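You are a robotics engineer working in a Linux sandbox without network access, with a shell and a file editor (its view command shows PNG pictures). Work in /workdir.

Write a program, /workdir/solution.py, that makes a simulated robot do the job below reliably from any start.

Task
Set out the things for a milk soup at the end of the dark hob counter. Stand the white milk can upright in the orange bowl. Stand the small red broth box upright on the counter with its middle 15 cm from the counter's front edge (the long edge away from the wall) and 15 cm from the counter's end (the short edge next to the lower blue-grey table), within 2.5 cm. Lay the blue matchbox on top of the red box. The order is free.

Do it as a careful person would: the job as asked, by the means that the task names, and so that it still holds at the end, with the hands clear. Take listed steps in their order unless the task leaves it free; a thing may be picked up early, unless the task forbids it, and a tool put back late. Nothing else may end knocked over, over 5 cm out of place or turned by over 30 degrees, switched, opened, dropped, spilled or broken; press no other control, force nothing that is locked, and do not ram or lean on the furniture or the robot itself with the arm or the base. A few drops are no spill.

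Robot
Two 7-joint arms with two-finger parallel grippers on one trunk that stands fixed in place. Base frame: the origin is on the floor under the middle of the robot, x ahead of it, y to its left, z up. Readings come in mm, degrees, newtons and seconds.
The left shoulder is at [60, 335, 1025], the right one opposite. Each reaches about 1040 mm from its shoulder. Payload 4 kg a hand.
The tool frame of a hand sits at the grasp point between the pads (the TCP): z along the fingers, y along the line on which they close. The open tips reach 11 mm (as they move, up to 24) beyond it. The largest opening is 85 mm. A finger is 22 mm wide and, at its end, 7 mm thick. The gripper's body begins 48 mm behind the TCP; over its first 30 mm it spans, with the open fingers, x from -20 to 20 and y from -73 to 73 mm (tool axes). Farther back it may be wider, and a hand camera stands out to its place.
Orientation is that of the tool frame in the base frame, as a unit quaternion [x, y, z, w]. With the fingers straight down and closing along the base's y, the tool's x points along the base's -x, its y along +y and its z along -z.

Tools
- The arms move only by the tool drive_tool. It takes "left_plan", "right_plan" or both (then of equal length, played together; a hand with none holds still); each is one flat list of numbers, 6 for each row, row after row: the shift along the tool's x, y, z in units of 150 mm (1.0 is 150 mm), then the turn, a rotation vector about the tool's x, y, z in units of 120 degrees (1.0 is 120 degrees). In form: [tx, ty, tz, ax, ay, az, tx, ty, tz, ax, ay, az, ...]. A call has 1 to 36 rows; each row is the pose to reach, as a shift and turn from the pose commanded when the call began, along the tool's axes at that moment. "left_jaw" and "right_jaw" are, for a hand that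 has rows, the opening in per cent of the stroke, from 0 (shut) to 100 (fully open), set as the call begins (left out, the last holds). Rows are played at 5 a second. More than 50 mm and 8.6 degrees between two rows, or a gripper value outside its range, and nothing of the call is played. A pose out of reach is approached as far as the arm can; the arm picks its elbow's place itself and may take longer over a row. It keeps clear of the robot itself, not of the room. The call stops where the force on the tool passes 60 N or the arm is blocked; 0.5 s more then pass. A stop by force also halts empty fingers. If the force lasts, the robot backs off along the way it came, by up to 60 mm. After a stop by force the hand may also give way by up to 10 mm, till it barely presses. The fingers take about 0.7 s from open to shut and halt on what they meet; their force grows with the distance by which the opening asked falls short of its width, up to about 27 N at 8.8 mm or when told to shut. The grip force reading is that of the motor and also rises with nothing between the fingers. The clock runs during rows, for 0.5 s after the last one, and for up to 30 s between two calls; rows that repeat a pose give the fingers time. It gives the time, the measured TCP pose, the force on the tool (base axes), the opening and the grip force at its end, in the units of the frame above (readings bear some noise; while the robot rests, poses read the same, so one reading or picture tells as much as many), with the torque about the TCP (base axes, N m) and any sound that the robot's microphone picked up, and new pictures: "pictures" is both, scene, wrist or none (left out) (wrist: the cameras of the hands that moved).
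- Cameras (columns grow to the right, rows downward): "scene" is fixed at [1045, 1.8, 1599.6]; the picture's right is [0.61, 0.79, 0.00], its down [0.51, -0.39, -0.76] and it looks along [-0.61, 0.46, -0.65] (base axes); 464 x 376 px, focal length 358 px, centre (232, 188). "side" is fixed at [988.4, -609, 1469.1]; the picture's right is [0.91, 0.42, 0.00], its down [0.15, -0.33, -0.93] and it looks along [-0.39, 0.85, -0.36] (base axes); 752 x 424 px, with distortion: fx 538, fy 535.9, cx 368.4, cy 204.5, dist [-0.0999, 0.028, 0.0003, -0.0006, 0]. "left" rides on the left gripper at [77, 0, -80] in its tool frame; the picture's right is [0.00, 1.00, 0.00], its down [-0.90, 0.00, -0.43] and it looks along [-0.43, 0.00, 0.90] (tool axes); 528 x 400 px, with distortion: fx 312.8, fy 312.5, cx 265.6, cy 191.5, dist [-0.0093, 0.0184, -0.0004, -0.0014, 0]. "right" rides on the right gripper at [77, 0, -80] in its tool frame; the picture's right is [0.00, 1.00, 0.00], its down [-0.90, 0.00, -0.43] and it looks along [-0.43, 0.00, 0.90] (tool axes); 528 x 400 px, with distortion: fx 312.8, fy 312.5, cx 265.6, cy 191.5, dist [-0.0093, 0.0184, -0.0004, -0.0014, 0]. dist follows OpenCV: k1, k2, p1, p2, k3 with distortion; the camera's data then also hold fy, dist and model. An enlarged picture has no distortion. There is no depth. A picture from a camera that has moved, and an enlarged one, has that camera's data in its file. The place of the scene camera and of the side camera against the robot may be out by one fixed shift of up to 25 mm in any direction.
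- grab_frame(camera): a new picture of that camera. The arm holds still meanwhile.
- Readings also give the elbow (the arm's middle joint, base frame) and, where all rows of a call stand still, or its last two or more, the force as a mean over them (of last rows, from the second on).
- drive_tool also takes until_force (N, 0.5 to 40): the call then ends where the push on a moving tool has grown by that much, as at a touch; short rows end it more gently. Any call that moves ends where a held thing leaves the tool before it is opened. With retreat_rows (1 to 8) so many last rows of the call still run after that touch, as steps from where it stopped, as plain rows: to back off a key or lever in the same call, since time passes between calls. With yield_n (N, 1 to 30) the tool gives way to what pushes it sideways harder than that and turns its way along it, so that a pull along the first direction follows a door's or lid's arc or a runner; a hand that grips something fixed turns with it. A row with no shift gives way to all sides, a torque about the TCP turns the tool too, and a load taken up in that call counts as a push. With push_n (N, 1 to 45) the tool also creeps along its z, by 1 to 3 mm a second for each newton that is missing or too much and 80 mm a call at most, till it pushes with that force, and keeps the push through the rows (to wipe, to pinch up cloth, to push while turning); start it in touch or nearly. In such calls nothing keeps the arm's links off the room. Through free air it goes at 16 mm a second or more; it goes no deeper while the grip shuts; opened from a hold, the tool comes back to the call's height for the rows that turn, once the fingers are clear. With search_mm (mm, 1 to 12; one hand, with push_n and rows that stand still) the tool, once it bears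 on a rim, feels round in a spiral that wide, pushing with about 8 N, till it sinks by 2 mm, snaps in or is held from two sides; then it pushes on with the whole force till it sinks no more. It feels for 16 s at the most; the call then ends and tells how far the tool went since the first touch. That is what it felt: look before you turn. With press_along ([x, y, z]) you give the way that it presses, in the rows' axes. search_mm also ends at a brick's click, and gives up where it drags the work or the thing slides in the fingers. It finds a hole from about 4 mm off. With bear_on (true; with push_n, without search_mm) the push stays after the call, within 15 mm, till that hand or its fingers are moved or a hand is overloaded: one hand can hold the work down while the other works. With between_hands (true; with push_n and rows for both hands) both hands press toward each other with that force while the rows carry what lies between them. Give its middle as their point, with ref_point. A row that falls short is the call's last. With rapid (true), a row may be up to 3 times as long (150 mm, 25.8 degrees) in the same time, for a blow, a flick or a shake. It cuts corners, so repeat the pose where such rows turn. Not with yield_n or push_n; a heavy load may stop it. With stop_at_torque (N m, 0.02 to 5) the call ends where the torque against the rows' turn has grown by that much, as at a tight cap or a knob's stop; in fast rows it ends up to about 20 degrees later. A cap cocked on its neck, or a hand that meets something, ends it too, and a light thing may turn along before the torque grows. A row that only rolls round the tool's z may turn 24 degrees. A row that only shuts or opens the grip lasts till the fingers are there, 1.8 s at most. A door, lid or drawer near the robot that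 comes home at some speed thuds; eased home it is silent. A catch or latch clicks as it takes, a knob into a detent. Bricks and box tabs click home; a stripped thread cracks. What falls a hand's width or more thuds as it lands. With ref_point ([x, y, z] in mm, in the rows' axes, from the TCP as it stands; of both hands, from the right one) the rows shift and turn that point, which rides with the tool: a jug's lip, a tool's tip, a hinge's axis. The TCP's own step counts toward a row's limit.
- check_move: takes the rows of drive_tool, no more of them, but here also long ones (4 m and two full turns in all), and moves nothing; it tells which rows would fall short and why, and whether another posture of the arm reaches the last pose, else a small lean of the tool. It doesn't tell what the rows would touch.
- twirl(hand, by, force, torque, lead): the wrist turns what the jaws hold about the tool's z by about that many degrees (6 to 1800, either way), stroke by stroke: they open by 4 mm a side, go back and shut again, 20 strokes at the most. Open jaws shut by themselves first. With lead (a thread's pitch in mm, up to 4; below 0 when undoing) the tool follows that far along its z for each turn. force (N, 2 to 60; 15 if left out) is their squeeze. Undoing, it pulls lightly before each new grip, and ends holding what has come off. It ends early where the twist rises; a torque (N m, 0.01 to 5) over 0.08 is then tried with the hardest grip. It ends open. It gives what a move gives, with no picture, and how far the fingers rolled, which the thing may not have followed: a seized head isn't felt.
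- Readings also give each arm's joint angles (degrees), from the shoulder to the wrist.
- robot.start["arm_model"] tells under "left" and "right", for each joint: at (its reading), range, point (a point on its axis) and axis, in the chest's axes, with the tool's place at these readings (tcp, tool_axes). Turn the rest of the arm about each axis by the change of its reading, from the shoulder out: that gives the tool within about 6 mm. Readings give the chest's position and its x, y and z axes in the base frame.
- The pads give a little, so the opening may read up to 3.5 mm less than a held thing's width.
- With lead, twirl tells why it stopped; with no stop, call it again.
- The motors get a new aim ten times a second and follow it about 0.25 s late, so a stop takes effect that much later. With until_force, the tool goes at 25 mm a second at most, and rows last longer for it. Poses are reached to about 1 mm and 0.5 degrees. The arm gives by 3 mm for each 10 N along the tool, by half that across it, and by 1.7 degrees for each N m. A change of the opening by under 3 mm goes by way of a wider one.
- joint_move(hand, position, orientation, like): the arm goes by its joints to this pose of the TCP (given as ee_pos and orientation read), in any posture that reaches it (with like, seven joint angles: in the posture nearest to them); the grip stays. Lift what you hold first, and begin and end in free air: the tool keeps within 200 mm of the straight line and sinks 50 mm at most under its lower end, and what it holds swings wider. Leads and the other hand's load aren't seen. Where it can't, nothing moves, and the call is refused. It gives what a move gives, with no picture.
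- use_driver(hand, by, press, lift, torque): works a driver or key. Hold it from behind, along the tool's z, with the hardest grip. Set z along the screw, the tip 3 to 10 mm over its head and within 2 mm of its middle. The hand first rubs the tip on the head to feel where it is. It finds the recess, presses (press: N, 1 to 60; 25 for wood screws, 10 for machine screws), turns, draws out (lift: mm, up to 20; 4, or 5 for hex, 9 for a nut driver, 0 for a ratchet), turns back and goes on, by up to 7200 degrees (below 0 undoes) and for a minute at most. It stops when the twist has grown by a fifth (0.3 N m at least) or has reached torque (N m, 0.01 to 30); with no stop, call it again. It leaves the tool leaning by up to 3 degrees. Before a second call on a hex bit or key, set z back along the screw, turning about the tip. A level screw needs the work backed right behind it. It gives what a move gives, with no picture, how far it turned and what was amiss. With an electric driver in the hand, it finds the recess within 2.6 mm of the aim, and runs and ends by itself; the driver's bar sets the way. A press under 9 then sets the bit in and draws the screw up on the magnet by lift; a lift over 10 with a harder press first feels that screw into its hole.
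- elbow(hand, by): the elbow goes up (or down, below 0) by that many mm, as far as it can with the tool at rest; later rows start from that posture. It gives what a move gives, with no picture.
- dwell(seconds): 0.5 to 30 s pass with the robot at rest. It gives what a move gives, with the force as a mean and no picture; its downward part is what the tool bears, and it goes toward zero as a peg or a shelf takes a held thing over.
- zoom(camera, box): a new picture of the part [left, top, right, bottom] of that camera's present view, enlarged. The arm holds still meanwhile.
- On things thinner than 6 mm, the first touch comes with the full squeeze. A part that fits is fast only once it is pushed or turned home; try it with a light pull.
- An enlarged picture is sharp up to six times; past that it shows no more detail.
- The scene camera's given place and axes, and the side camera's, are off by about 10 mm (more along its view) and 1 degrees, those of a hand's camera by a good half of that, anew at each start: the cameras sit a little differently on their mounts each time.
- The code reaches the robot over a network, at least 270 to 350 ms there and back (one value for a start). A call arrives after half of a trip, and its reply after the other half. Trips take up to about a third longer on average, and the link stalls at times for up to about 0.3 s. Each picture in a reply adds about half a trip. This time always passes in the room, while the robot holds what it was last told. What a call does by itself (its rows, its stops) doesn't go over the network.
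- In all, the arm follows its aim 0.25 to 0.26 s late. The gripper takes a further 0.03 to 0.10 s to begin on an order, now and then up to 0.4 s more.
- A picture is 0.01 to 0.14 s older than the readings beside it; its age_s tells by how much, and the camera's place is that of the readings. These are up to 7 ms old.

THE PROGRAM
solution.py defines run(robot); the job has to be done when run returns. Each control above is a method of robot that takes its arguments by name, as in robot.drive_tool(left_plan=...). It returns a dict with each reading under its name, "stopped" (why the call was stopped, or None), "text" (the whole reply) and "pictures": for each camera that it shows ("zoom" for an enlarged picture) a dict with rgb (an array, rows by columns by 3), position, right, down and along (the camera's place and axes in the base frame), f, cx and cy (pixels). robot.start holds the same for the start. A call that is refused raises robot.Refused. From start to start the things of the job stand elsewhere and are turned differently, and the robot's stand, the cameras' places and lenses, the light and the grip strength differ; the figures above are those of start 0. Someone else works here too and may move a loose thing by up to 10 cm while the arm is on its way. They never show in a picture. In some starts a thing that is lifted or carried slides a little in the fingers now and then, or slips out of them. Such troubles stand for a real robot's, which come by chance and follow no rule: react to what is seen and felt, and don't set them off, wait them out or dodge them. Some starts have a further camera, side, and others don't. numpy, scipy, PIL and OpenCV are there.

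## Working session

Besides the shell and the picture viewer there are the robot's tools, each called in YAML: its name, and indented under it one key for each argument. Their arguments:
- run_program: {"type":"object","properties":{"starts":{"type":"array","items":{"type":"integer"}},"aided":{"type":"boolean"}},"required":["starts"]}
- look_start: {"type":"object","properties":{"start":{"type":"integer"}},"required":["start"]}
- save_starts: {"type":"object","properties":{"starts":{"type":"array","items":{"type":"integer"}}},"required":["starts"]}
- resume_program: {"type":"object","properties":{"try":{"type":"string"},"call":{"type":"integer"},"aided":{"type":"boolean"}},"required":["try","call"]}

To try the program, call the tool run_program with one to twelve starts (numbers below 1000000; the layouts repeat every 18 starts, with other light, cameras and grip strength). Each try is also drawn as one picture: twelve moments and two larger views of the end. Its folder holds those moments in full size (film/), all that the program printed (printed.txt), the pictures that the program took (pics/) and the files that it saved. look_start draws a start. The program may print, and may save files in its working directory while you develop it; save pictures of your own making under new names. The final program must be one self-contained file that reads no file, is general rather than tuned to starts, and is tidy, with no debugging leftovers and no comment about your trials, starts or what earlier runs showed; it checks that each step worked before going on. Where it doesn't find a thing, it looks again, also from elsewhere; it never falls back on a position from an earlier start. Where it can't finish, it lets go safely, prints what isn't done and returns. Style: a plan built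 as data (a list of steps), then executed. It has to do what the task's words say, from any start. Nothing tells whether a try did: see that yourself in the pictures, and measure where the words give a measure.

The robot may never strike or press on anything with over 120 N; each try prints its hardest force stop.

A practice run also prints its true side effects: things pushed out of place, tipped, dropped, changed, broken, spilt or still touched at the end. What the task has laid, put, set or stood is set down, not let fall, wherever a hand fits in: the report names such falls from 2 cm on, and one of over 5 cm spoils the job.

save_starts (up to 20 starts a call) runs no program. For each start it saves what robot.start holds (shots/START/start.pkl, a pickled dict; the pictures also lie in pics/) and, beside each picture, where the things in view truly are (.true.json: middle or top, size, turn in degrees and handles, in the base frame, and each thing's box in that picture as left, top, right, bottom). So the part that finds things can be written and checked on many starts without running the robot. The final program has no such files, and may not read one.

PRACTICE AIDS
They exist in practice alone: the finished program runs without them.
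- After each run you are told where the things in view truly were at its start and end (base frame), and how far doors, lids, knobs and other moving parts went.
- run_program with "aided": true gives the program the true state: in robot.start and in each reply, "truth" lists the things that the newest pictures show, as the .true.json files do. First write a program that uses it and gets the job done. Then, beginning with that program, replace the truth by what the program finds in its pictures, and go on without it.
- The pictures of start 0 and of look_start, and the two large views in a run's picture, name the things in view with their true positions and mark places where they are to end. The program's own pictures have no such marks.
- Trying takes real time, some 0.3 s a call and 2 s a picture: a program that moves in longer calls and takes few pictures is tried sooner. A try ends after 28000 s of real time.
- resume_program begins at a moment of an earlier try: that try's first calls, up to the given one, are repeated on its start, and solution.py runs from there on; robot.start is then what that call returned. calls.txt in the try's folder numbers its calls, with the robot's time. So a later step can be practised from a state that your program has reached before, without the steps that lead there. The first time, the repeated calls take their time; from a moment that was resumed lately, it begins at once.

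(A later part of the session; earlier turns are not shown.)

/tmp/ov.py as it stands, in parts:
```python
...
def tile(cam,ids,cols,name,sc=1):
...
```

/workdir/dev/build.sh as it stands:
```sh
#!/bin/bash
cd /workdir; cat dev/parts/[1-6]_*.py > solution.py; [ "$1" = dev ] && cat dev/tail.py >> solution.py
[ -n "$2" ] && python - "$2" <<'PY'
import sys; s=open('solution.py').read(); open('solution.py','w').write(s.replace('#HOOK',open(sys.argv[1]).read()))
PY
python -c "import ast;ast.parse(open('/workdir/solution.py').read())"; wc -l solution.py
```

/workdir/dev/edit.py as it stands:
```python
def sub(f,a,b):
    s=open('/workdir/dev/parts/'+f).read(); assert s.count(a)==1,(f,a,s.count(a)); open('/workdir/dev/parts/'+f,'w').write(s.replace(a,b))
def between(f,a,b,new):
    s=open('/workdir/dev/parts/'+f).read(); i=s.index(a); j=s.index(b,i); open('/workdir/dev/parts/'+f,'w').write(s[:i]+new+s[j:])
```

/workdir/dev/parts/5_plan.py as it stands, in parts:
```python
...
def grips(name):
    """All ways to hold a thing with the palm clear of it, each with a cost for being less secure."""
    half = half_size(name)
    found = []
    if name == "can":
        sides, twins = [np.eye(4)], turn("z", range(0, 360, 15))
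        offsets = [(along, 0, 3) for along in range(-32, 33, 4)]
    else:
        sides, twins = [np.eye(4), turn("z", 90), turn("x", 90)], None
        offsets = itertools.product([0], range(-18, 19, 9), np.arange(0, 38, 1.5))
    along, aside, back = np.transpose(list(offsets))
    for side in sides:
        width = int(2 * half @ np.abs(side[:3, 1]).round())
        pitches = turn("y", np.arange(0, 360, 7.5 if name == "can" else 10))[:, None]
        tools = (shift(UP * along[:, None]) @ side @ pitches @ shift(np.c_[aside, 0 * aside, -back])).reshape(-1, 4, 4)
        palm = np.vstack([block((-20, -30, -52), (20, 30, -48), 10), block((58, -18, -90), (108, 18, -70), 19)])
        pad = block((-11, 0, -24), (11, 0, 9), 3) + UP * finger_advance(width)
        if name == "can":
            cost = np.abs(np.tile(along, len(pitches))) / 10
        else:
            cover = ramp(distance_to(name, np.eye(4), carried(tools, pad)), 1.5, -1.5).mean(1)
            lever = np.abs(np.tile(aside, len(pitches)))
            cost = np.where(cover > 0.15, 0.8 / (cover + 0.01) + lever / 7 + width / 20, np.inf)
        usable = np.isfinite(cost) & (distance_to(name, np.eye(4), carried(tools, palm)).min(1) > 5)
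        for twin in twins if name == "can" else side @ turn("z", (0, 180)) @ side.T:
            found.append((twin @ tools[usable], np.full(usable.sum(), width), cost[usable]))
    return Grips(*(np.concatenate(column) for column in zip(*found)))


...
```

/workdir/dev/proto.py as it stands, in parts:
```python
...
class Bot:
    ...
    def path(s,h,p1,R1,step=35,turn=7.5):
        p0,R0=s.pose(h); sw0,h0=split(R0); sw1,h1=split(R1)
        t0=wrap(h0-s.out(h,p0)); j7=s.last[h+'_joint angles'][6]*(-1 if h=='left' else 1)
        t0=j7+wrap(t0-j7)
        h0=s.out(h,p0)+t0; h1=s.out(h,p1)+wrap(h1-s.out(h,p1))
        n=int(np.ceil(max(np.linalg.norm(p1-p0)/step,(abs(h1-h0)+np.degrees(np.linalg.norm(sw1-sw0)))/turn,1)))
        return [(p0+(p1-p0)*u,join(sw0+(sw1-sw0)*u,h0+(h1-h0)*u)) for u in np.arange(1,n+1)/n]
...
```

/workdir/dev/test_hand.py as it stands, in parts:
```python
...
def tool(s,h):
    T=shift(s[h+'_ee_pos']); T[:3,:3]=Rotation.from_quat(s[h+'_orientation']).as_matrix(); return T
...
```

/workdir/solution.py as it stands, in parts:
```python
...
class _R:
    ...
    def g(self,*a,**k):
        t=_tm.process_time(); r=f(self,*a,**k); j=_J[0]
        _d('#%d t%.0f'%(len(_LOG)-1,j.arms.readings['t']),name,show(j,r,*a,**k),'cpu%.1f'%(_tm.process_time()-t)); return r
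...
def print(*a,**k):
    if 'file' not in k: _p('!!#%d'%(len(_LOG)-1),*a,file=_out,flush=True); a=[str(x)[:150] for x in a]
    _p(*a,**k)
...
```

```bash
cd /workdir && cat dev/parts/1_head.py dev/parts/4_arms.py
```

```text
"""Sets out the things for a milk soup: can in the bowl, broth box on its spot, matchbox on top.

Lengths are in mm and angles in degrees. A pose is a 4 x 4 matrix in the base frame.
The counter's own frame sits in its front corner, with x toward the wall and y along the
front edge, away from the end.
"""
import itertools
from collections import Counter, namedtuple
from functools import lru_cache

import cv2
import numpy as np
from scipy import ndimage
from scipy.optimize import least_squares
from scipy.spatial.transform import Rotation

# ---------------------------------------------------------------- the job and the things

SPOT = (150.0, 150.0)  # the broth box's middle, from the front edge and from the end

# The plan: each step is a method of Job with its arguments.
PREPARATION = [("clear_hands",), ("find_things",), ("calibrate",), ("find_corner",),
               ("locate", "can"), ("feel_counter",)]
TASK = [("put", "can", "bowl"), ("put", "broth", "spot"), ("put", "match", "broth")]
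FINISH = [("clear_hands",)]
CARRIERS = {name: where for _, name, where in TASK if where != "spot"}
TRIES, MOVES, ROUNDS = 8, 6, 3  # tries per step, moves per try, rounds through the task
TOLERANCE = {"bowl": 7.0, "spot": 12.0, "broth": 9.0}

# Ways to look with a hand camera: distance, slant from the vertical and roll.
CLOSE_LOOKS = [(280, 22, 0), (280, 42, 0), (280, 32, 35), (280, 5, -35)]
CALIBRATION_LOOKS = [
    ("bowl", 380, 0, -65), ("agar", 340, 25, 0), ("broth", 270, 0, -70),
    ("match", 360, 35, 0), ("match", 260, 0, 70), ("bowl", 300, 5, 65),
]
CORNER_LOOKS = [(190, 130), (50, 70), (120, 10)]  # places on the counter to look down at

# size: length, width and height. foot: a round thing's radius at its foot.
# colour: hue, its spread and the least saturation. tips: the axes it can tip over about.
Kind = namedtuple("Kind", "label size foot colour tips")
KINDS = {
    "bowl": Kind("orange bowl", (150, 150, 62), 40, (23, 9, 0.62), ""),
    "broth": Kind("red broth box", (70, 30, 50), 0, (2, 9, 0.58), "xy"),
    "match": Kind("blue matchbox", (55, 36, 16), 0, (212, 14, 0.38), "x"),
    "agar": Kind("pink box", (75, 30, 100), 0, (340, 13, 0.28), ""),
    "can": Kind("white milk can", (74, 74, 100), 37, None, "y"),
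}
COLOURED = [name for name in KINDS if KINDS[name].colour]
BOWL_FLOOR = 4.0
USUAL_WORKTOP = 900.0  # only the first guess of a height that is then measured
COUNTER_DEPTH = 670.0
FREE_LENGTH = 460.0  # bare counter between the end and the hob
HOB_HEIGHT = 50.0
TABLE_CLUTTER = 115.0  # how far the things on the lower table may rise above the counter
SAFE_HEIGHT = 135.0  # an empty hand travels this high, over all things wherever they stand
CARRY_HEIGHT, CARRY_MARGIN = 22.0, 12.0  # a load travels this far over the counter and from things
SAG_SHARE = 0.4  # and over things higher by this share of its height, in case it slides in the fingers
LONG_SLIDE, REGRIPS = 12.0, 3  # after a longer slide it is set down and gripped anew, up to so many times

HANDS = ("left", "right")
SIDE = {"left": 1, "right": -1}
UPPER_ARM, FOREARM, WRIST_TO_TCP = 420.8, 314.4, 309.5
PARKED_JOINTS = [-35, 15, 0, 70, 0, 95, 0]
STROKE = 85.0
SHUT_TIPS = 24.0  # how far the shut fingertips reach beyond the tool point
OUT_OF_REACH = 25.0
UP = np.array([0.0, 0.0, 1.0])
HAND_CORNERS = np.array([[-46, 0, -82], [-66, 0, -92], [108, 0, -70]])  # nearest the counter when the hand leans
FINGERS_DOWN = np.diag([1.0, -1.0, -1.0, 1.0])


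class Setback(Exception):
    """An action did not work out; the step that asked for it may look again and retry."""


# ---------------------------------------------------------------- geometry

def shift(offset):
    offset = np.asarray(offset, float)
    pose = np.tile(np.eye(4), offset.shape[:-1] + (1, 1))
    pose[..., :3, 3] = offset
    return pose


def turn(axis, degrees):
    axis = np.eye(3)["xyz".index(axis)] if isinstance(axis, str) else axis
    return swing(np.asarray(degrees, float)[..., None] * axis)


def swing(vector):
    """The pose that only turns, by a rotation vector in degrees."""
    pose = shift(np.zeros(np.shape(vector)))
    pose[..., :3, :3] = Rotation.from_rotvec(vector, degrees=True).as_matrix()
    return pose


def place(pose):
    return pose[..., :3, 3]


def attitude(pose):
    return shift(-place(pose)) @ pose


def carried(pose, points):
    """Points given in the frame of a pose (or of many), in the base frame."""
    return points @ np.swapaxes(pose[..., :3, :3], -1, -2) + place(pose)[..., None, :]


def seen_from(pose, points):
    return (points - place(pose)) @ pose[:3, :3]


def length(vector):
    return np.linalg.norm(vector, axis=-1)


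def unit(vector):
    return vector / np.maximum(length(vector), 1e-9)[..., None]


def bearing(vector):
    return np.degrees(np.arctan2(vector[..., 1], vector[..., 0]))


def wrap(degrees):
    return (degrees + 180) % 360 - 180


def apart(a, b):
    """The distance and the angle between two poses."""
    cosine = (np.einsum("...ij,...ij", a[..., :3, :3], b[..., :3, :3]) - 1) / 2
    return length(place(a) - place(b)), np.degrees(np.arccos(np.clip(cosine, -1, 1)))


def ramp(value, low, high):
    return np.clip((value - low) / (high - low), 0, 1)


def half_size(name):
    return np.array(KINDS[name].size) / 2


def half_height(name, pose):
    """How far a thing reaches below its middle when it is turned like this."""
    half, up = half_size(name), np.abs(pose[2, :3])
    if KINDS[name].foot:
        return half[2] * up[2] + half[0] * length(up[:2])
    return half @ up


def underside(name, pose):
    return pose[2, 3] - half_height(name, pose)


def resting(name, pose, level):
    """The same pose, raised or lowered so that the thing rests at this level."""
    return shift(UP * (level - underside(name, pose))) @ pose


def rest_attitudes(name):
    return [np.eye(4)] + [turn(axis, 90) for axis in KINDS[name].tips]


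@lru_cache
def rings(name):
    """The corners of a thing's bottom and top, anticlockwise."""
    half, foot = half_size(name), KINDS[name].foot
    if not foot:
        corners = np.array([[1, 1, 0], [-1, 1, 0], [-1, -1, 0], [1, -1, 0]]) * half
        return corners - UP * half, corners + UP * half
    circle = turn("z", np.arange(0, 360, 10))[:, :3, 0]
    return circle * foot - UP * half, circle * half + UP * half


def block(low, high, spacing):
    """Points on the faces of a box."""
    axes = [np.linspace(a, b, int(np.ceil(abs(b - a) / spacing)) + 1) for a, b in zip(low, high)]
    points = np.array(list(itertools.product(*axes)))
    return points[(np.isclose(points, low) | np.isclose(points, high)).any(1)]


@lru_cache
def skin(name):
    """Points on a thing's surface."""
    half = half_size(name)
    if not KINDS[name].foot:
        return block(-half, half, 8)
    low, high = rings(name)
    layers = list(np.linspace(low, high, 12))
    if name == "can":
        layers += [ring * (part, part, 1) for ring in (low, high) for part in (0.2, 0.45, 0.72)]
    return np.vstack(layers)


def distance_to(name, pose, points):
    """Signed distance from points to a thing; of the bowl only the upper part counts as hollow."""
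    half, foot = half_size(name), KINDS[name].foot
    local = seen_from(pose, points)
    if foot:
        radius, height = length(local[..., :2]), local[..., 2]
        excess = np.stack([radius - half[0], np.abs(height) - half[2]], -1)
    else:
        excess = np.abs(local) - half
    distance = length(np.maximum(excess, 0)) + np.minimum(excess.max(-1), 0)
    if name == "bowl":
        slope = (half[0] - foot) / (2 * half[2])
        flank = (radius - half[0] - 3 + slope * (half[2] - height)) / np.hypot(1, slope)
        hollow = np.minimum(-flank - 7, height - half[2] + 25)
        distance = np.maximum(distance, np.maximum(flank, hollow))
    return distance


def mismatch(name, a, b):
    """How far a thing's surface in one pose strays from its surface in another."""
    return distance_to(name, a, carried(b, skin(name))).max()


def finger_advance(gap):
    """How far the fingertips have moved forward from their fully open place."""
    return np.sqrt(57.15 ** 2 - (gap / 2 - 4.9) ** 2) - 43.0


@lru_cache
def finger_points(gap):
    y, z = gap / 2, finger_advance(gap)
    finger = np.vstack([
        block((-11, y, z - 3), (11, y + 7.5, z + 11), 7.5),
        block((-11, y, z - 27), (11, y + 13, z - 3), 8),
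        block((-19, y + 1, z - 40), (19, y + 15, z - 28), 10),
        block((-15, y + 15, z - 48), (15, y + 31, z - 33), 8),
    ])
    link = block((-15, -6, 0), (15, 6, 0), 15)
    links = [link + p for p in np.linspace((0, y + 26, z - 48), (0, 55 + gap / 10, -68 - gap / 4), 5)]
    finger = np.vstack([finger] + links)
    return np.vstack([finger, finger * (1, -1, 1)])


@lru_cache
def hand_points(gap):
    """Points on the fingers, gripper body, wrist and cameras, in the tool frame."""
    circle = turn("z", np.arange(0, 360, 30))[:, :3, 0]
    return np.vstack([
        finger_points(gap),
        block((-20, -min(gap / 2, 30), -78), (20, min(gap / 2, 30), -48), 11),
        np.vstack([circle * 46 - UP * z for z in range(82, 311, 25)]),
        block((-66, -20, -142), (-40, 20, -92), 20),
        block((58, -18, -125), (108, 18, -70), 19),
        block((40, -50, -195), (88, 50, -140), 28),
    ])


# ---------------------------------------------------------------- the arms

def to_state(pose):
    """Place, lean of the fingers from straight down (a rotation vector) and heading of a tool."""
    fingers = pose[..., :3, 2]
    lean = unit(np.cross(-UP, fingers)) * np.degrees(np.arccos(np.clip(-fingers[..., 2:], -1, 1)))
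    heading = bearing((swing(-lean) @ pose)[..., :3, 0])
    return np.concatenate([place(pose), lean, heading[..., None]], -1)


def from_state(state):
    return shift(state[..., :3]) @ swing(state[..., 3:6]) @ turn("z", state[..., 6]) @ FINGERS_DOWN


def timed(states, step):
    """One state for each row along a path, starting and ending gently."""
    change = np.diff(states, axis=0)
    effort = np.maximum(length(change[:, :3]) / step, (length(change[:, 3:6]) + np.abs(change[:, 6])) / 7.5)
    run = np.r_[0, np.cumsum(effort + 1e-6)]
    count = int(np.ceil(run[-1])) + 3
    speeds = np.minimum(1, np.minimum(np.arange(1, count + 1), np.arange(count, 0, -1)) * 0.4)
    moments = np.cumsum(speeds) / speeds.sum() * run[-1]
    return np.transpose([np.interp(moments, run, column) for column in states.T])


class Arms:
    """The robot's readings, cameras and plain moves."""

    def __init__(self, robot):
        self.robot, self.readings, self.mounts = robot, robot.start, {}
        self.fixed_cameras = [c for c in ("scene", "side") if c in robot.start["pictures"]]
        chest = np.array(robot.start["chest position"])
        self.shoulders = {hand: chest + (60, 335 * SIDE[hand], 0) for hand in HANDS}
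        self.eyes = {hand: np.linalg.inv(self.pose(hand)) @ camera_pose(robot.start["pictures"][hand])
                     for hand in HANDS}

    def pose(self, hand):
        turned = Rotation.from_quat(self.readings[hand + "_orientation"]).as_rotvec(degrees=True)
        return shift(self.readings[hand + "_ee_pos"]) @ swing(turned)

    def gap(self, hand):
        return int(np.clip(round(self.readings[hand + "_finger_gap"]), 0, STROKE))

    def balls(self, camera):
        """Balls (x, y, z, radius) that cover the parts of the robot that may block a camera's view."""
        parts = []
        for hand in HANDS:
            tool, elbow = self.pose(hand), self.readings[hand + "_elbow"]
            if hand == camera:
                parts.append((carried(tool, finger_points(self.gap(hand))), 5))
            else:
                wrist = carried(tool, -UP[None] * WRIST_TO_TCP)[0]
                parts += [(carried(tool, hand_points(self.gap(hand))), 16),
                          (np.linspace(self.shoulders[hand], elbow, 12), 55), (np.linspace(elbow, wrist, 10), 55)]
        return np.vstack([np.c_[points, np.full(len(points), radius)] for points, radius in parts])

    def view(self, camera):
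        picture = self.robot.grab_frame(camera=camera)["pictures"][camera]
        return View(camera, picture, self.mounts, self.balls(camera))

    def strain(self, hand, tools):
        """How awkward these tool poses are for an arm: 0 is easy, from OUT_OF_REACH on they won't do."""
        fingers = tools[..., :3, 2]
        wrist = place(tools) - WRIST_TO_TCP * fingers - self.shoulders[hand]
        span, outward = length(wrist), unit(wrist)
        along = np.minimum((UPPER_ARM ** 2 - FOREARM ** 2 + span ** 2) / (2 * span), UPPER_ARM)[..., None]
        elbow = outward * along + unit(UP - outward * outward[..., 2:]) * np.sqrt(UPPER_ARM ** 2 - along ** 2)
        bend = np.degrees(np.arccos(np.clip(np.sum(unit(wrist - elbow) * fingers, -1), -1, 1)))
        lean = 90 - np.degrees(np.arctan2(elbow[..., 2], np.sum(elbow * unit(wrist * (1, 1, 0)), -1)))
        twist = np.abs(wrap(to_state(tools)[..., 6] - bearing(wrist)))
        across, from_trunk = -SIDE[hand] * tools[..., 1, 3], length(tools[..., :2, 3])
        limits = ((span, 650, 725), (span, 390, 330), (bend, 98, 116), (bend, 30, 8),
                  (lean, 18, -22), (twist, 90, 160), (across, 280, 380), (from_trunk, 350, 270))
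        return OUT_OF_REACH * sum(ramp(*limit) ** 3 for limit in limits) + (twist / 150) ** 2

    def winding(self, hand):
        """How far the joints that roll the arm have drifted: at 1 little play is left before their stops."""
        return np.max(np.abs(self.readings[hand + "_joint angles"][:5:2]) / (130, 80, 110))

    def unwind(self, hand, tool):
        try:
            self.readings = self.robot.joint_move(hand=hand, position=place(tool).tolist(), like=PARKED_JOINTS,
                                                  orientation=Rotation.from_matrix(tool[:3, :3]).as_quat().tolist())
        except self.robot.Refused as refusal:
            print(f"The {hand} arm keeps its posture: {refusal}")

    def line(self, hand, goal):
        """States from the tool's present pose to a goal, with the wrist never turned past its stop."""
        ends = to_state(np.array([self.pose(hand), goal]))
        outward = bearing(ends[:, :3] - self.shoulders[hand])
        twists = np.array([-SIDE[hand] * self.readings[hand + "_joint angles"][6], 0])
        if abs(wrap(ends[1, 6] - ends[0, 6])) < 10:
            twists[1] = twists[0]
        ends[:, 6] = outward + twists + wrap(ends[:, 6] - outward - twists)
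        return np.linspace(*ends, int(length(ends[1, :3] - ends[0, :3]) / 15 + np.ptp(ends[:, 6]) / 15) + 3)

    def drive(self, hand, states, step, opening=None, touch=None, settle=2):
        """Follows a path; tells whether it ended early at a touch of that many newtons."""
        poses = from_state(timed(states, step))
        poses = np.vstack([poses] + [poses[-1:]] * settle)
        options = {} if opening is None else {hand + "_jaw": float(min(100, 100 * opening / STROKE))}
        options.update({} if touch is None else {"until_force": touch})
        origin = self.pose(hand)
        for part in np.array_split(poses, max(len(poses) // 36, int(np.ptp(states[:, 6]) / 170)) + 1):
            moves = np.linalg.inv(origin) @ part
            rows = np.c_[place(moves) / 150, Rotation.from_matrix(moves[:, :3, :3]).as_rotvec(degrees=True) / 120]
            try:
                self.readings = self.robot.drive_tool(**{hand + "_plan": rows.ravel().tolist()}, **options)
            except self.robot.Refused as refusal:
                raise Setback(f"a move was refused: {refusal}")
            stopped = self.readings["stopped"]
            if stopped and touch and "as was asked" in stopped:
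                return True
            if stopped:
                raise Setback(f"the {hand} hand was stopped: {stopped}")
            origin = part[-1]
        return False

    def check_arrival(self, hand, goal):
        distance, angle = apart(self.pose(hand), goal)
        if distance > 8 or angle > 4:
            raise Setback(f"the {hand} hand fell short by {distance:.0f} mm and {angle:.0f} degrees")

    def move(self, hand, goal, step, **options):
        touched = self.drive(hand, self.line(hand, goal), step, **options)
        if not touched:
            self.check_arrival(hand, goal)
        return touched

    def set_jaws(self, hand, opening):
        self.move(hand, self.pose(hand), 1, opening=opening)
```

```bash
cd /workdir && cat dev/slips.py; cat dev/tail.py; cat dev/outs.sh; ls runs | tail -40
```

```text
import sys; sys.path.insert(0,'/workdir/dev')
from show import *
np.set_printoptions(precision=0,suppress=True,linewidth=220)
H={'milk':50,'broth':25,'match':8}
rows=[]
for d in sorted(glob.glob('runs/0*_start*')):
    if len(sys.argv)>1 and d[5:8]<sys.argv[1]: continue
    try: L=load(d[5:])
    except Exception: continue
    if not L[0].get('truth'): continue
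    for h in HANDS:
        cur=None
        for i,r in enumerate(L):
            if h+'_ee_pos' not in r or 'truth' not in r: continue
            g=r[h+'_finger_gap']; tool=shift(r[h+'_ee_pos'])@swing(Rotation.from_quat(r[h+'_orientation']).as_rotvec(degrees=True))
            near=[(length(np.array(t['centre'])-place(tool)),k,t) for t in r['truth'] for k in H if 'centre' in t and k in t['name']]
            held=r[h+'_finger_force']>10 and g>10
            if cur is None:
                if held and near and min(near,key=lambda a:a[0])[0]<60:
                    _,k,t=min(near,key=lambda a:a[0])
                    if t['tilt']>5 or '_bring' in r.get('stack',[]): continue
                    cur=dict(d=d[5:],i=i,k=k,tilt=np.degrees(np.arccos(-tool[2,2])),z=tool[2,3]-t['centre'][2],slid=0,out=False,force=r[h+'_finger_force'],gap=g)
            else:
                if r.get('stopped') and 'left the tool' in r['stopped']: cur['out']=True; rows.append(cur); cur=None
                elif not held: rows.append(cur); cur=None
                else:
                    t=[t for _,k,t in near if k==cur['k'] and t['tilt']<20]
                    if t: cur['slid']=max(cur['slid'],tool[2,3]-t[0]['centre'][2]-cur['z'])
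for k in H:
    R=[r for r in rows if r['k']==k]; print(k,len(R),'carries; TCP below top',np.percentile([H[k]-r['z'] for r in R],[0,25,50,75,100]),'tilt',np.percentile([r['tilt'] for r in R],[0,25,50,75,100]))
    for r in R:
        if r['out'] or r['slid']>6: print('   %-18s #%3d tilt %2.0f below top %2.0f force %2.0f slid %2.0f %s'%(r['d'],r['i'],r['tilt'],H[k]-r['z'],r['force'],r['slid'],'OUT' if r['out'] else ''))


# ---- dev tail
import pickle as _pk, sys as _sys, time as _tm, traceback as _tb
_run=run; _LOG=[]; _T={}; _J=[]
_N={'evaporated milk can':'can','melamine bowl':'bowl','broth cube box':'broth','safety match box':'match','agar powder box':'agar'}
np.set_printoptions(precision=1,suppress=True,linewidth=200)
def _d(*a): print(*a,file=_out,flush=True)
class _R:
    def __init__(s,r): s.r=r; s.start=r.start; s.Refused=r.Refused; s.note(r.start,'start',{})
    def note(s,r,n,k):
        for t in r.get('truth') or []:
            if t['name'] in _N: _T[_N[t['name']]]=t
        r['call']=(n,{a:b for a,b in k.items() if 'plan' not in a}); r['stack']=[f.name for f in _tb.extract_stack()][-9:-2]
        if _J: j=_J[0]; r['belief']=dict(things=dict(j.kitchen.things),level=j.kitchen.level,counter=j.kitchen.counter,mounts=dict(j.arms.mounts))
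        _LOG.append(r)
    def __getattr__(s,n):
        def f(**k):
            r=getattr(s.r,n)(**k); s.note(r,n,k); return r
        return f
def _err(j,n):
    if n not in j.kitchen.things: return 'none'
    p=j.kitchen.things[n]
    if n not in _T: return '%s up%.1f'%(place(p),p[2,2])
    return 'err %s up%.1f/%d'%(place(p)-_T[n]['centre'],p[2,2],_T[n]['tilt'])
def _wrap(cls,name,show):
    f=getattr(cls,name)
    def g(self,*a,**k):
        t=_tm.process_time(); r=f(self,*a,**k); j=_J[0]
        _d('#%d t%.0f'%(len(_LOG)-1,j.arms.readings['t']),name,show(j,r,*a,**k),'cpu%.1f'%(_tm.process_time()-t)); return r
    setattr(cls,name,g)
def _corner(j):
    top=[t for t in _LOG[0].get('truth') or [] if 'end top' in t['name']]
    if not top: return place(j.kitchen.counter)
    E=np.linalg.inv(shift(top[0]['top'])@turn('z',top[0]['yaw']+180)@shift((-290,-230,0)))@j.kitchen.counter
    return 'corner err %s %.1f'%(place(E),bearing(E[:,0]))
def _mv(j,r,name,*a,**k):
    if not r: return name+' None'
    P=j.kitchen.things[name]@r.tool; Q=r.goal@r.tool; ti=lambda T:np.degrees(np.arctan2(T[2,0],-T[2,2]))
    return '%s %s w%d tilt %.0f>%.0f off %s strain %.1f %.1f crowd %.1f %.1f'%(name,r.hand,r.width,ti(P),ti(Q),place(r.tool),j.arms.strain(r.hand,P),j.arms.strain(r.hand,Q),j.planner.crowding(name,P,r.width),j.planner.crowding(name,Q,r.width))
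_wrap(Job,'locate',lambda j,r,n:(n,r.camera,_err(j,n)))
_wrap(Job,'find_things',lambda j,r:([(n,_err(j,n)) for n in j.kitchen.things],_corner(j)))
_wrap(Job,'find_corner',lambda j,r:_corner(j))
_wrap(Job,'calibrate',lambda j,r:(j.hands,len(j.calibration_views),'%.1f'%j.kitchen.level))
_wrap(Job,'watch_load',lambda j,r:(j.load.name,'slid %.0f'%apart(j.load.tool,j.load.grip)[0],_err(j,j.load.name)))
_wrap(Planner,'stopover',lambda j,r,l,g:r if r is None else '%.0f from goal, %.0f from start'%(length((r-g)[:2,3]),length((r-j.kitchen.things[l.name])[:2,3])))
_wrap(Job,'feel_counter',lambda j,r:('%.1f'%j.kitchen.level,j.arms.mounts,[(n,_err(j,n)) for n in j.kitchen.things]))
_bc=best_corner
def best_corner(*a):
    r=_bc(*a); _d('   corner',place(r[0]),'support %.2f %.2f'%tuple(r[1])); return r
_wrap(Job,'lower',lambda j,r,g:'%.1f'%(j.kitchen.things[j.load.name]-g)[2,3])
_wrap(Planner,'slide_way',lambda j,r,l,w:(r,w))
_wrap(Job,'recover',lambda j,r:'')
_wrap(Planner,'best_move',_mv)
_init=Job.__init__
def _i(self,r): _init(self,r); _J.append(self)
Job.__init__=_i
_p=print
def print(*a,**k):
    if 'file' not in k: _p('!!#%d'%(len(_LOG)-1),*a,file=_out,flush=True); a=[str(x)[:150] for x in a]
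    _p(*a,**k)
#HOOK
def run(robot):
    global _out; _out=open('out.txt','w')
    try: _run(_R(robot))
    except Exception: _d(_tb.format_exc()); raise
    finally: _pk.dump(_LOG,open('log.pkl','wb')); import resource; _d('peak MB',resource.getrusage(0).ru_maxrss//1024,'cpu %.0f'%_tm.process_time())
#!/bin/bash
cd /workdir; for d in runs/$1_*; do echo "== $d"; grep -v -e 'locate.*err \[ *-\?[0-3]\.[0-9]* *-\? *[0-3]\.[0-9]* *-\?[01]\.[0-9]* *\] up1.0/0' -e find_things -e '  corner' $d/out.txt | sed 's/array//g; s/up1.0\/0//g; s/cpu[0-9].*//; s/{.left.*})\?,//' | cut -c1-200 | awk '/ sag /{s=s" "$4; next} {if(s!=""){print "      sag" s; s=""} print}'; done
020_start779953
021_start171725
021_start420445
021_start694124
021_start779953
022_start31003
022_start32007
022_start33010
022_start34012
022_start36015
022_start37016
022_start420445
022_start694124
022_start779953
023_start41003
023_start42005
023_start43008
023_start44001
023_start45002
023_start46007
023_start47011
023_start48004
023_start49014
024_start48004
025_start42005
025_start42012
025_start42017
025_start44016
025_start45013
025_start46006
025_start48004
025_start48009
026_start46006
026_start46013
026_start48004
026_start48009
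026_start48014
026_start50001
026_start50008
026_start51003
```

```bash
cd /workdir && timeout 550 python dev/slips.py 010 2>&1 | tail -50; grep -h "best_move can" runs/02[2-6]*/out.txt | cut -c1-140 | head -60
```

```text
/workdir/dev/slips.py:22: RuntimeWarning: invalid value encountered in arccos
  cur=dict(d=d[5:],i=i,k=k,tilt=np.degrees(np.arccos(-tool[2,2])),z=tool[2,3]-t['centre'][2],slid=0,out=False,force=r[h+'_finger_force'],gap=g)
milk 101 carries; TCP below top [-10.  24.  26.  29.  57.] tilt [15. 37. 45. 60. 75.]
   012_start16004     # 77 tilt 53 below top 25 force 29 slid  0 OUT
   012_start16004     # 60 tilt 53 below top 22 force 29 slid  0 OUT
   012_start17007     # 75 tilt 60 below top 24 force 40 slid 23 OUT
   015_start21011     # 61 tilt 60 below top 25 force 26 slid 12 
   021_start694124    # 78 tilt 45 below top 28 force 23 slid 42 
   022_start31003     #107 tilt 52 below top 23 force 27 slid  8 
   022_start36015     #110 tilt 22 below top 31 force 35 slid 12 
   023_start41003     #101 tilt 30 below top 31 force 31 slid 14 
   025_start45013     # 66 tilt 30 below top 31 force 24 slid 24 
   026_start46013     # 77 tilt 45 below top 27 force 31 slid 28 
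broth 88 carries; TCP below top [-9.  4. 16. 20. 25.] tilt [nan nan nan nan nan]
   013_start17007     # 95 tilt 30 below top  6 force 40 slid  8 
   021_start694124    #135 tilt 30 below top 21 force 22 slid 23 
   022_start31003     #131 tilt 10 below top 20 force 28 slid  7 
   022_start420445    # 93 tilt 20 below top 22 force 40 slid  7 
   026_start46013     #122 tilt 10 below top  2 force 31 slid  9 
match 99 carries; TCP below top [-23. -17. -16. -14.  -5.] tilt [nan nan nan nan nan]
   011_start1001      #137 tilt  0 below top -18 force 42 slid  0 OUT
   013_start18011     #120 tilt  1 below top -17 force 30 slid  0 OUT
   022_start31003     #155 tilt  0 below top -15 force 28 slid  0 OUT
   025_start42012     #117 tilt  0 below top -17 force 30 slid  0 OUT
#66 t231 best_move can right w74 tilt 45>45 off [-2.  -0.5 22.1] strain 0.0 0.1 crowd 0.0 0.0 cpu0.1
#78 t270 best_move can right w74 tilt 75>75 off [-2.8  0.8 32.8] strain 0.8 0.2 crowd 0.0 0.0 cpu0.3
#101 t340 best_move can right w74 tilt 52>52 off [-2.4  0.  25.8] strain 0.6 0.1 crowd 0.0 0.0 cpu0.2
#67 t234 best_move can right w74 tilt 52>52 off [-2.1 -1.2 25.8] strain 0.4 0.1 crowd 0.0 0.0 cpu0.1
#62 t214 best_move can left w74 tilt 45>45 off [-1.5  1.5 22.1] strain 0.0 0.1 crowd 0.0 0.0 cpu0.1
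#62 t209 best_move can right w74 tilt 60>60 off [-2.2 -1.3 25.5] strain 1.3 0.0 crowd 0.0 0.0 cpu0.1
#73 t261 best_move can right w74 tilt 38>38 off [-1.8  0.5 26.4] strain 0.0 0.1 crowd 0.0 0.0 cpu0.1
#103 t337 best_move can right w74 tilt 22>22 off [-1.1  0.  18.8] strain 0.0 0.0 crowd 0.0 0.0 cpu0.1
#64 t219 best_move can right w74 tilt 30>30 off [-1.5  0.  18.6] strain 0.0 0.0 crowd 0.0 0.0 cpu0.1
#63 t209 best_move can left w74 tilt 52>52 off [-1.2  2.1 25.8] strain 0.0 0.4 crowd 0.0 0.0 cpu0.4
#60 t214 best_move can right w74 tilt 30>30 off [-1.5  0.  18.6] strain 0.0 0.0 crowd 0.0 0.0 cpu0.1
#62 t224 best_move can right w74 tilt 30>30 off [-1.5  0.  18.6] strain 0.0 0.0 crowd 0.0 0.0 cpu0.1
#94 t330 best_move can right w74 tilt 30>30 off [-1.4 -0.4 18.6] strain 0.3 0.0 crowd 0.0 0.0 cpu0.1
#66 t241 best_move can right w74 tilt 68>-22 off [-2.8  0.  33.1] strain 0.2 1.7 crowd 2.4 1.2 cpu0.1
#90 t309 best_move can None cpu0.0
#90 t309 best_move can None cpu0.0
#90 t309 best_move can left w74 tilt 30>30 off [ -2.6   0.  -33.5] strain 0.0 0.3 crowd 2.0 0.0 cpu0.1
#115 t383 best_move can None cpu0.0
#115 t383 best_move can None cpu0.0
#115 t383 best_move can left w74 tilt 30>30 off [ -2.6   0.  -33.5] strain 0.0 0.3 crowd 4.5 0.0 cpu0.2
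#134 t437 best_move can left w74 tilt -22>68 off [-2.8  0.  25.1] strain 0.1 0.0 crowd 1.0 1.0 cpu0.2
#79 t255 best_move can right w74 tilt 52>52 off [-2.1 -1.2 25.8] strain 0.6 0.1 crowd 0.0 0.0 cpu0.1
#65 t226 best_move can left w74 tilt 60>60 off [-2.6  0.  25.5] strain 0.1 0.1 crowd 0.0 0.0 cpu0.3
#76 t257 best_move can left w74 tilt 45>45 off [-2.1  0.  22.1] strain 0.0 0.0 crowd 0.0 0.0 cpu0.1
#96 t305 best_move can left w74 tilt 37>38 off [-1.8  0.5 26.4] strain 0.0 0.2 crowd 0.0 0.0 cpu0.1
#63 t214 best_move can right w74 tilt 68>68 off [-2.  -2.  29.1] strain 0.1 0.0 crowd 0.0 0.0 cpu0.2
#88 t280 best_move can left w74 tilt 30>30 off [-1.3  0.8 18.6] strain 0.0 0.0 crowd 0.0 0.0 cpu0.1
#62 t218 best_move can right w74 tilt 30>30 off [-1.4 -0.4 18.6] strain 0.3 0.0 crowd 0.0 0.0 cpu0.1
#73 t247 best_move can left w74 tilt 38>38 off [-1.6  0.9 26.4] strain 0.0 0.0 crowd 0.0 0.0 cpu0.1
#67 t238 best_move can right w74 tilt 30>30 off [-1.4 -0.4 18.6] strain 0.0 0.0 crowd 0.0 0.0 cpu0.1
#62 t209 best_move can left w74 tilt 45>45 off [-1.5  1.5 22.1] strain 0.0 0.1 crowd 0.0 0.0 cpu0.1
#73 t239 best_move can right w74 tilt 30>30 off [-1.5  0.  18.6] strain 0.3 0.0 crowd 0.0 0.0 cpu0.1
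#98 t303 best_move can left w74 tilt 30>30 off [-1.3  0.8 18.6] strain 0.0 0.0 crowd 0.0 0.0 cpu0.1
#82 t261 best_move can left w74 tilt 45>45 off [-1.8 -1.1 22.1] strain 0.0 0.1 crowd 0.5 0.0 cpu0.1
#93 t288 best_move can left w74 tilt 38>38 off [-1.8 -0.5 26.4] strain 0.0 0.0 crowd 0.0 0.0 cpu0.1
#66 t241 best_move can right w74 tilt 68>-22 off [-2.8  0.  33.1] strain 0.2 1.7 crowd 2.4 1.3 cpu0.1
#90 t309 best_move can None cpu0.0
#90 t309 best_move can None cpu0.0
#90 t309 best_move can left w74 tilt 30>30 off [ -2.6   0.  -33.5] strain 0.0 0.0 crowd 2.4 0.0 cpu0.1
#109 t360 best_move can None cpu0.1
#109 t360 best_move can right w74 tilt -15>75 off [-2.9  0.   0.8] strain 0.1 0.4 crowd 0.0 0.0 cpu0.1
#132 t428 best_move can None cpu0.0
#132 t428 best_move can None cpu0.0
#132 t428 best_move can left w74 tilt 60>-30 off [ -0.   -2.6 -25.5] strain 0.5 0.3 crowd 0.0 0.0 cpu0.2
#152 t484 best_move can right w74 tilt -15>75 off [-0.  -2.9 32.8] strain 0.0 0.2 crowd 0.0 0.0 cpu0.1
#59 t202 best_move can None cpu0.1
#63 t213 best_move can left w74 tilt 45>45 off [-1.8 -1.1 22.1] strain 0.0 0.1 crowd 0.2 0.0 cpu0.1
#57 t198 best_move can right w74 tilt 60>-30 off [-2.6  0.  33.5] strain 0.3 6.1 crowd 0.0 0.0 cpu0.1
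#79 t256 best_move can None cpu0.0
#79 t256 best_move can None cpu0.0
#79 t256 best_move can right w74 tilt 38>38 off [ -2.4   0.  -25.8] strain 0.1 0.3 crowd 0.0 0.0 cpu0.1
#100 t318 best_move can right w74 tilt -22>68 off [-2.8  0.  29.1] strain 0.1 0.2 crowd 0.0 0.0 cpu0.2
#128 t394 best_move can None cpu0.0
#128 t394 best_move can None cpu0.0
#128 t394 best_move can right w74 tilt 60>-30 off [ -0.   -2.6 -25.5] strain 0.3 0.7 crowd 0.0 0.0 cpu0.1
#142 t436 best_move can None cpu0.0
#142 t436 best_move can None cpu0.0
#142 t436 best_move can right w74 tilt -30>60 off [ -0.   -1.5 -18.6] strain 1.4 0.3 crowd 0.1 0.0 cpu0.1
#161 t489 best_move can None cpu0.0
#161 t489 best_move can None cpu0.0
```

```bash
cd /workdir/dev && cp -r parts parts_v4 && python - <<'E'
from edit import *
sub('5_plan.py','offsets = [(along, 0, 3) for along in range(-32, 33, 4)]','offsets = [(along, 0, 3) for along in range(-32, 33, 2)]')
sub('5_plan.py','cost = np.abs(np.tile(along, len(pitches))) / 10','cost = np.abs(np.tile(along, len(pitches))) / 5')
E
cd /workdir && dev/build.sh dev && python - <<'E'
import sys,time; sys.path.insert(0,'/workdir')
import solution as S, numpy as np
t=time.time(); g=S.grips('can'); print(len(g.cost),time.time()-t)
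tilt=np.degrees(np.arctan2(g.tool[:,2,0],-g.tool[:,2,2])).round(1)
for a in np.arange(0,83,7.5):
    m=(np.abs(tilt-a)<1)&(g.tool[:,2,3]>0)
    print(a, (50-g.tool[m,2,3]).max().round(1))
import random; random.seed(123); print([random.randrange(3000,50000)*18+r for r in range(18)])
E
```

```text
1628 solution.py
15696 0.03296637535095215
0.0 41.0
7.5 39.0
15.0 35.1
22.5 31.2
30.0 31.4
37.5 25.6
45.0 27.9
52.5 24.2
60.0 26.5
67.5 30.9
75.0 49.2
82.5 49.6
[115758, 369757, 156836, 534387, 368428, 181049, 99006, 501235, 686528, 717345, 445870, 456023, 115230, 242347, 213332, 451797, 715750, 447767]
```

```bash
cd /workdir/dev && cp parts_v4/* parts/ && cd .. && dev/build.sh dev
```

```text
1628 solution.py
```

run_program:
  starts: [115758,369757,156836,534387,368428,181049,99006,501235,686528]
  aided: true

```text
start 115758: the program ran to its end; ended at 488 s after 171 calls; force stops 0; side effects: none; picture: runs/027_start115758/film.png
truly, at the start (base frame, mm): evaporated milk can middle [864.0, 567.0, 950.0], turned -55.0 degrees; melamine bowl middle [710.0, 434.0, 931.0], turned -79.0 degrees; broth cube box middle [539.0, 569.0, 925.0], turned -135.0 degrees; hob counter end top top [523.0, 424.0, 900.0], turned -135.0 degrees; safety match box middle [462.0, 525.0, 908.0], turned -85.0 degrees
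truly, at the end (base frame, mm): evaporated milk can middle [709.0, 433.0, 954.0], turned -103.0 degrees; melamine bowl middle [709.0, 433.0, 931.0], turned -79.0 degrees; broth cube box middle [483.0, 269.0, 925.0], turned 165.0 degrees; hob counter end top top [523.0, 424.0, 900.0], turned -135.0 degrees; safety match box middle [484.0, 267.0, 958.0], turned 165.0 degrees; agar powder box middle [645.0, 716.0, 950.0], turned -135.0 degrees; wok turner middle [681.0, 747.0, 1492.0], turned -45.0 degrees
truly, parts that move: far hob right knob turns from 0 (shut) to 160 (open) degrees: 0 at the start, 0 to 0 on the way, 0 at the end
Setback in put can bowl: the white milk can slid in the fingers
Done: the can stands in the bowl, the broth box on its spot and the matchbox lies on top.

start 369757: the program ran to its end; ended at 445 s after 156 calls; force stops 0; side effects: none; picture: runs/027_start369757/film.png
truly, at the start (base frame, mm): evaporated milk can middle [723.0, -200.0, 950.0], turned 150.0 degrees; melamine bowl middle [855.0, -43.0, 931.0], turned 102.0 degrees; broth cube box middle [744.0, 89.0, 925.0], turned 180.0 degrees; hob counter end top top [620.0, -20.0, 900.0], turned 180.0 degrees; safety match box middle [626.0, 109.0, 908.0], turned -71.0 degrees; utensil caddy middle [430.0, -620.0, 790.0], turned 180.0 degrees
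truly, at the end (base frame, mm): evaporated milk can middle [853.0, -43.0, 954.0], turned 165.0 degrees; melamine bowl middle [854.0, -43.0, 931.0], turned 102.0 degrees; broth cube box middle [482.0, -102.0, 925.0], turned 165.0 degrees; hob counter end top top [620.0, -20.0, 900.0], turned 180.0 degrees; safety match box middle [482.0, -103.0, 958.0], turned -16.0 degrees; far hob right knob middle [570.0, 541.0, 917.0], turned to 0.0 degrees (shut 0.0, open 160.0); far hob left knob middle [570.0, 638.0, 917.0], turned to 0.0 degrees (shut 0.0, open 160.0); utensil caddy middle [430.0, -620.0, 790.0], turned 180.0 degrees
truly, parts that move: far hob right knob turns from 0 (shut) to 160 (open) degrees: 0 at the start, 0 to 0 on the way, 0 at the end; far hob left knob turns from 0 (shut) to 160 (open) degrees: 0 at the start, 0 to 0 on the way, 0 at the end
Setback in put broth spot: the red broth box has moved
Done: the can stands in the bowl, the broth box on its spot and the matchbox lies on top.

start 156836: the program ran to its end; ended at 436 s after 152 calls; force stops 0; side effects: none; picture: runs/027_start156836/film.png
truly, at the start (base frame, mm): evaporated milk can middle [913.0, -34.0, 950.0], turned -41.0 degrees; melamine bowl middle [713.0, -65.0, 931.0], turned -2.0 degrees; broth cube box middle [616.0, 123.0, 925.0], turned 180.0 degrees; hob counter end top top [670.0, 30.0, 900.0], turned 180.0 degrees; safety match box middle [518.0, 103.0, 908.0], turned 120.0 degrees
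truly, at the end (base frame, mm): evaporated milk can middle [714.0, -66.0, 954.0], turned -24.0 degrees; melamine bowl middle [714.0, -65.0, 931.0], turned -2.0 degrees; broth cube box middle [535.0, -47.0, 925.0], turned -120.0 degrees; hob counter end top top [670.0, 30.0, 900.0], turned 180.0 degrees; safety match box middle [534.0, -49.0, 958.0], turned 60.0 degrees; far hob right knob middle [620.0, 591.0, 917.0], turned to 0.0 degrees (shut 0.0, open 160.0); far hob left knob middle [620.0, 688.0, 917.0], turned to 0.0 degrees (shut 0.0, open 160.0); utensil caddy middle [480.0, -570.0, 790.0], turned 180.0 degrees
truly, parts that move: far hob right knob turns from 0 (shut) to 160 (open) degrees: 0 at the start, 0 to 0 on the way, 0 at the end; far hob left knob turns from 0 (shut) to 160 (open) degrees: 0 at the start, 0 to 0 on the way, 0 at the end
Setback in put can bowl: the white milk can has moved
Done: the can stands in the bowl, the broth box on its spot and the matchbox lies on top.

start 534387: the program ran to its end; ended at 580 s after 195 calls; force stops 0; side effects: none; picture: runs/027_start534387/film.png
truly, at the start (base frame, mm): evaporated milk can middle [928.0, -210.0, 950.0], turned -100.0 degrees; melamine bowl middle [705.0, -219.0, 931.0], turned 43.0 degrees; broth cube box middle [684.0, 31.0, 925.0], turned 180.0 degrees; hob counter end top top [620.0, -70.0, 900.0], turned 180.0 degrees; safety match box middle [516.0, 60.0, 908.0], turned 126.0 degrees
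truly, at the end (base frame, mm): evaporated milk can middle [706.0, -219.0, 954.0], turned -124.0 degrees; melamine bowl middle [705.0, -219.0, 931.0], turned 43.0 degrees; broth cube box middle [484.0, -151.0, 925.0], turned -105.0 degrees; hob counter end top top [620.0, -70.0, 900.0], turned 180.0 degrees; safety match box middle [486.0, -149.0, 958.0], turned 75.0 degrees; far hob left knob middle [570.0, 588.0, 917.0], turned to 0.0 degrees (shut 0.0, open 160.0); far hob right knob middle [570.0, 491.0, 917.0], turned to 0.0 degrees (shut 0.0, open 160.0); utensil caddy middle [430.0, -670.0, 790.0], turned 180.0 degrees
truly, parts that move: far hob right knob turns from 0 (shut) to 160 (open) degrees: 0 at the start, 0 to 0 on the way, 0 at the end; far hob left knob turns from 0 (shut) to 160 (open) degrees: 0 at the start, 0 to 0 on the way, 0 at the end
Setback in put can bowl: the right hand fell short by 8 mm and 0 degrees
Setback in put can bowl: the right hand was stopped: stopped in row 15 (right hand): the held thing left the tool; the commanded pose is now the measu
Done: the can stands in the bowl, the broth box on its spot and the matchbox lies on top.

start 368428: the program ran to its end; ended at 499 s after 162 calls; force stops 0; side effects: none; picture: runs/027_start368428/film.png
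truly, at the start (base frame, mm): evaporated milk can middle [860.0, 89.0, 950.0], turned 43.0 degrees; melamine bowl middle [673.0, 23.0, 931.0], turned -44.0 degrees; broth cube box middle [541.0, 214.0, 925.0], turned 180.0 degrees; hob counter end top top [620.0, 30.0, 900.0], turned 180.0 degrees; safety match box middle [430.0, 235.0, 908.0], turned 180.0 degrees; far hob right knob middle [570.0, 591.0, 917.0], turned to 0.0 degrees (shut 0.0, open 160.0); far hob left knob middle [570.0, 688.0, 917.0], turned to 0.0 degrees (shut 0.0, open 160.0); agar powder box middle [800.0, 235.0, 950.0], turned 180.0 degrees
truly, at the end (base frame, mm): evaporated milk can middle [673.0, 22.0, 954.0], turned -17.0 degrees; melamine bowl middle [673.0, 23.0, 931.0], turned -44.0 degrees; broth cube box middle [482.0, -48.0, 925.0], turned 135.0 degrees; hob counter end top top [620.0, 30.0, 900.0], turned 180.0 degrees; safety match box middle [484.0, -48.0, 958.0], turned 135.0 degrees; far hob right knob middle [570.0, 591.0, 917.0], turned to 0.0 degrees (shut 0.0, open 160.0); utensil caddy middle [430.0, -570.0, 790.0], turned 180.0 degrees; mesh food cover middle [740.0, -630.0, 868.0], turned 180.0 degrees
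truly, parts that move: far hob right knob turns from 0 (shut) to 160 (open) degrees: 0 at the start, 0 to 0 on the way, 0 at the end; far hob left knob turns from 0 (shut) to 160 (open) degrees: 0 at the start, 0 to 0 on the way, 0 at the end
Setback in put can bowl: the white milk can has moved
Done: the can stands in the bowl, the broth box on its spot and the matchbox lies on top.

start 181049: the program ran to its end; ended at 460 s after 152 calls; force stops 0; side effects: none; picture: runs/027_start181049/film.png
truly, at the start (base frame, mm): evaporated milk can middle [916.0, -47.0, 950.0], turned 112.0 degrees; melamine bowl middle [547.0, 46.0, 931.0], turned 102.0 degrees; broth cube box middle [678.0, 165.0, 925.0], turned 180.0 degrees; hob counter end top top [670.0, -20.0, 900.0], turned 180.0 degrees; safety match box middle [480.0, 165.0, 908.0], turned 180.0 degrees
truly, at the end (base frame, mm): evaporated milk can middle [546.0, 46.0, 954.0], turned 176.0 degrees; melamine bowl middle [547.0, 46.0, 931.0], turned 102.0 degrees; broth cube box middle [532.0, -97.0, 925.0], turned -164.0 degrees; hob counter end top top [670.0, -20.0, 900.0], turned 180.0 degrees; safety match box middle [531.0, -96.0, 958.0], turned -164.0 degrees; utensil caddy middle [480.0, -620.0, 790.0], turned 180.0 degrees
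truly, parts that move: far hob right knob turns from 0 (shut) to 160 (open) degrees: 0 at the start, 0 to 0 on the way, 0 at the end; far hob left knob turns from 0 (shut) to 160 (open) degrees: 0 at the start, 0 to 0 on the way, 0 at the end
Setback in put broth spot: the red broth box has moved
Done: the can stands in the bowl, the broth box on its spot and the matchbox lies on top.

start 99006: the program ran to its end; ended at 451 s after 153 calls; force stops 0; side effects: none; picture: runs/027_start99006/film.png
truly, at the start (base frame, mm): evaporated milk can middle [911.0, -61.0, 950.0], turned 8.0 degrees; melamine bowl middle [757.0, -63.0, 931.0], turned 11.0 degrees; broth cube box middle [637.0, 128.0, 925.0], turned 180.0 degrees; hob counter end top top [670.0, -20.0, 900.0], turned 180.0 degrees; safety match box middle [520.0, 113.0, 908.0], turned -78.0 degrees
truly, at the end (base frame, mm): evaporated milk can middle [759.0, -60.0, 954.0], turned 22.0 degrees; melamine bowl middle [759.0, -60.0, 931.0], turned 11.0 degrees; broth cube box middle [531.0, -97.0, 925.0], turned -150.0 degrees; hob counter end top top [670.0, -20.0, 900.0], turned 180.0 degrees; safety match box middle [530.0, -97.0, 958.0], turned -151.0 degrees; far hob right knob middle [620.0, 541.0, 917.0], turned to 0.0 degrees (shut 0.0, open 160.0); far hob left knob middle [620.0, 638.0, 917.0], turned to 0.0 degrees (shut 0.0, open 160.0); utensil caddy middle [480.0, -620.0, 790.0], turned 180.0 degrees
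truly, parts that move: far hob right knob turns from 0 (shut) to 160 (open) degrees: 0 at the start, 0 to 0 on the way, 0 at the end; far hob left knob turns from 0 (shut) to 160 (open) degrees: 0 at the start, 0 to 0 on the way, 0 at the end
Setback in put broth spot: the red broth box has moved
Done: the can stands in the bowl, the broth box on its spot and the matchbox lies on top.

start 501235: the program ran to its end; ended at 435 s after 145 calls; force stops 0; side effects: none; picture: runs/027_start501235/film.png
truly, at the start (base frame, mm): evaporated milk can middle [895.0, -164.0, 950.0], turned -127.0 degrees; melamine bowl middle [684.0, -87.0, 931.0], turned 69.0 degrees; broth cube box middle [574.0, 52.0, 925.0], turned 180.0 degrees; hob counter end top top [670.0, -20.0, 900.0], turned 180.0 degrees; safety match box middle [489.0, 55.0, 908.0], turned 94.0 degrees
truly, at the end (base frame, mm): evaporated milk can middle [685.0, -86.0, 954.0], turned -97.0 degrees; melamine bowl middle [684.0, -87.0, 931.0], turned 69.0 degrees; broth cube box middle [534.0, -96.0, 925.0], turned -150.0 degrees; hob counter end top top [670.0, -20.0, 900.0], turned 180.0 degrees; safety match box middle [535.0, -96.0, 958.0], turned 30.0 degrees; far hob right knob middle [620.0, 541.0, 917.0], turned to 0.0 degrees (shut 0.0, open 160.0); far hob left knob middle [620.0, 638.0, 917.0], turned to 0.0 degrees (shut 0.0, open 160.0); utensil caddy middle [480.0, -620.0, 790.0], turned 180.0 degrees
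truly, parts that move: far hob right knob turns from 0 (shut) to 160 (open) degrees: 0 at the start, 0 to 0 on the way, 0 at the end; far hob left knob turns from 0 (shut) to 160 (open) degrees: 0 at the start, 0 to 0 on the way, 0 at the end
Done: the can stands in the bowl, the broth box on its spot and the matchbox lies on top.

start 686528: the program ran to its end; ended at 425 s after 147 calls; force stops 0; side effects: none; picture: runs/027_start686528/film.png
truly, at the start (base frame, mm): evaporated milk can middle [784.0, -198.0, 950.0], turned -153.0 degrees; melamine bowl middle [681.0, -50.0, 931.0], turned 180.0 degrees; broth cube box middle [677.0, 74.0, 925.0], turned 180.0 degrees; hob counter end top top [670.0, -20.0, 900.0], turned 180.0 degrees; safety match box middle [458.0, 93.0, 908.0], turned -170.0 degrees
truly, at the end (base frame, mm): evaporated milk can middle [682.0, -49.0, 954.0], turned -123.0 degrees; melamine bowl middle [682.0, -49.0, 931.0], turned 180.0 degrees; broth cube box middle [533.0, -101.0, 925.0], turned -120.0 degrees; hob counter end top top [670.0, -20.0, 900.0], turned 180.0 degrees; safety match box middle [534.0, -102.0, 958.0], turned -120.0 degrees; far hob right knob middle [620.0, 541.0, 917.0], turned to 0.0 degrees (shut 0.0, open 160.0); far hob left knob middle [620.0, 638.0, 917.0], turned to 0.0 degrees (shut 0.0, open 160.0); utensil caddy middle [480.0, -620.0, 790.0], turned 180.0 degrees
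truly, parts that move: far hob right knob turns from 0 (shut) to 160 (open) degrees: 0 at the start, 0 to 0 on the way, 0 at the end; far hob left knob turns from 0 (shut) to 160 (open) degrees: 0 at the start, 0 to 0 on the way, 0 at the end
Done: the can stands in the bowl, the broth box on its spot and the matchbox lies on top.
```

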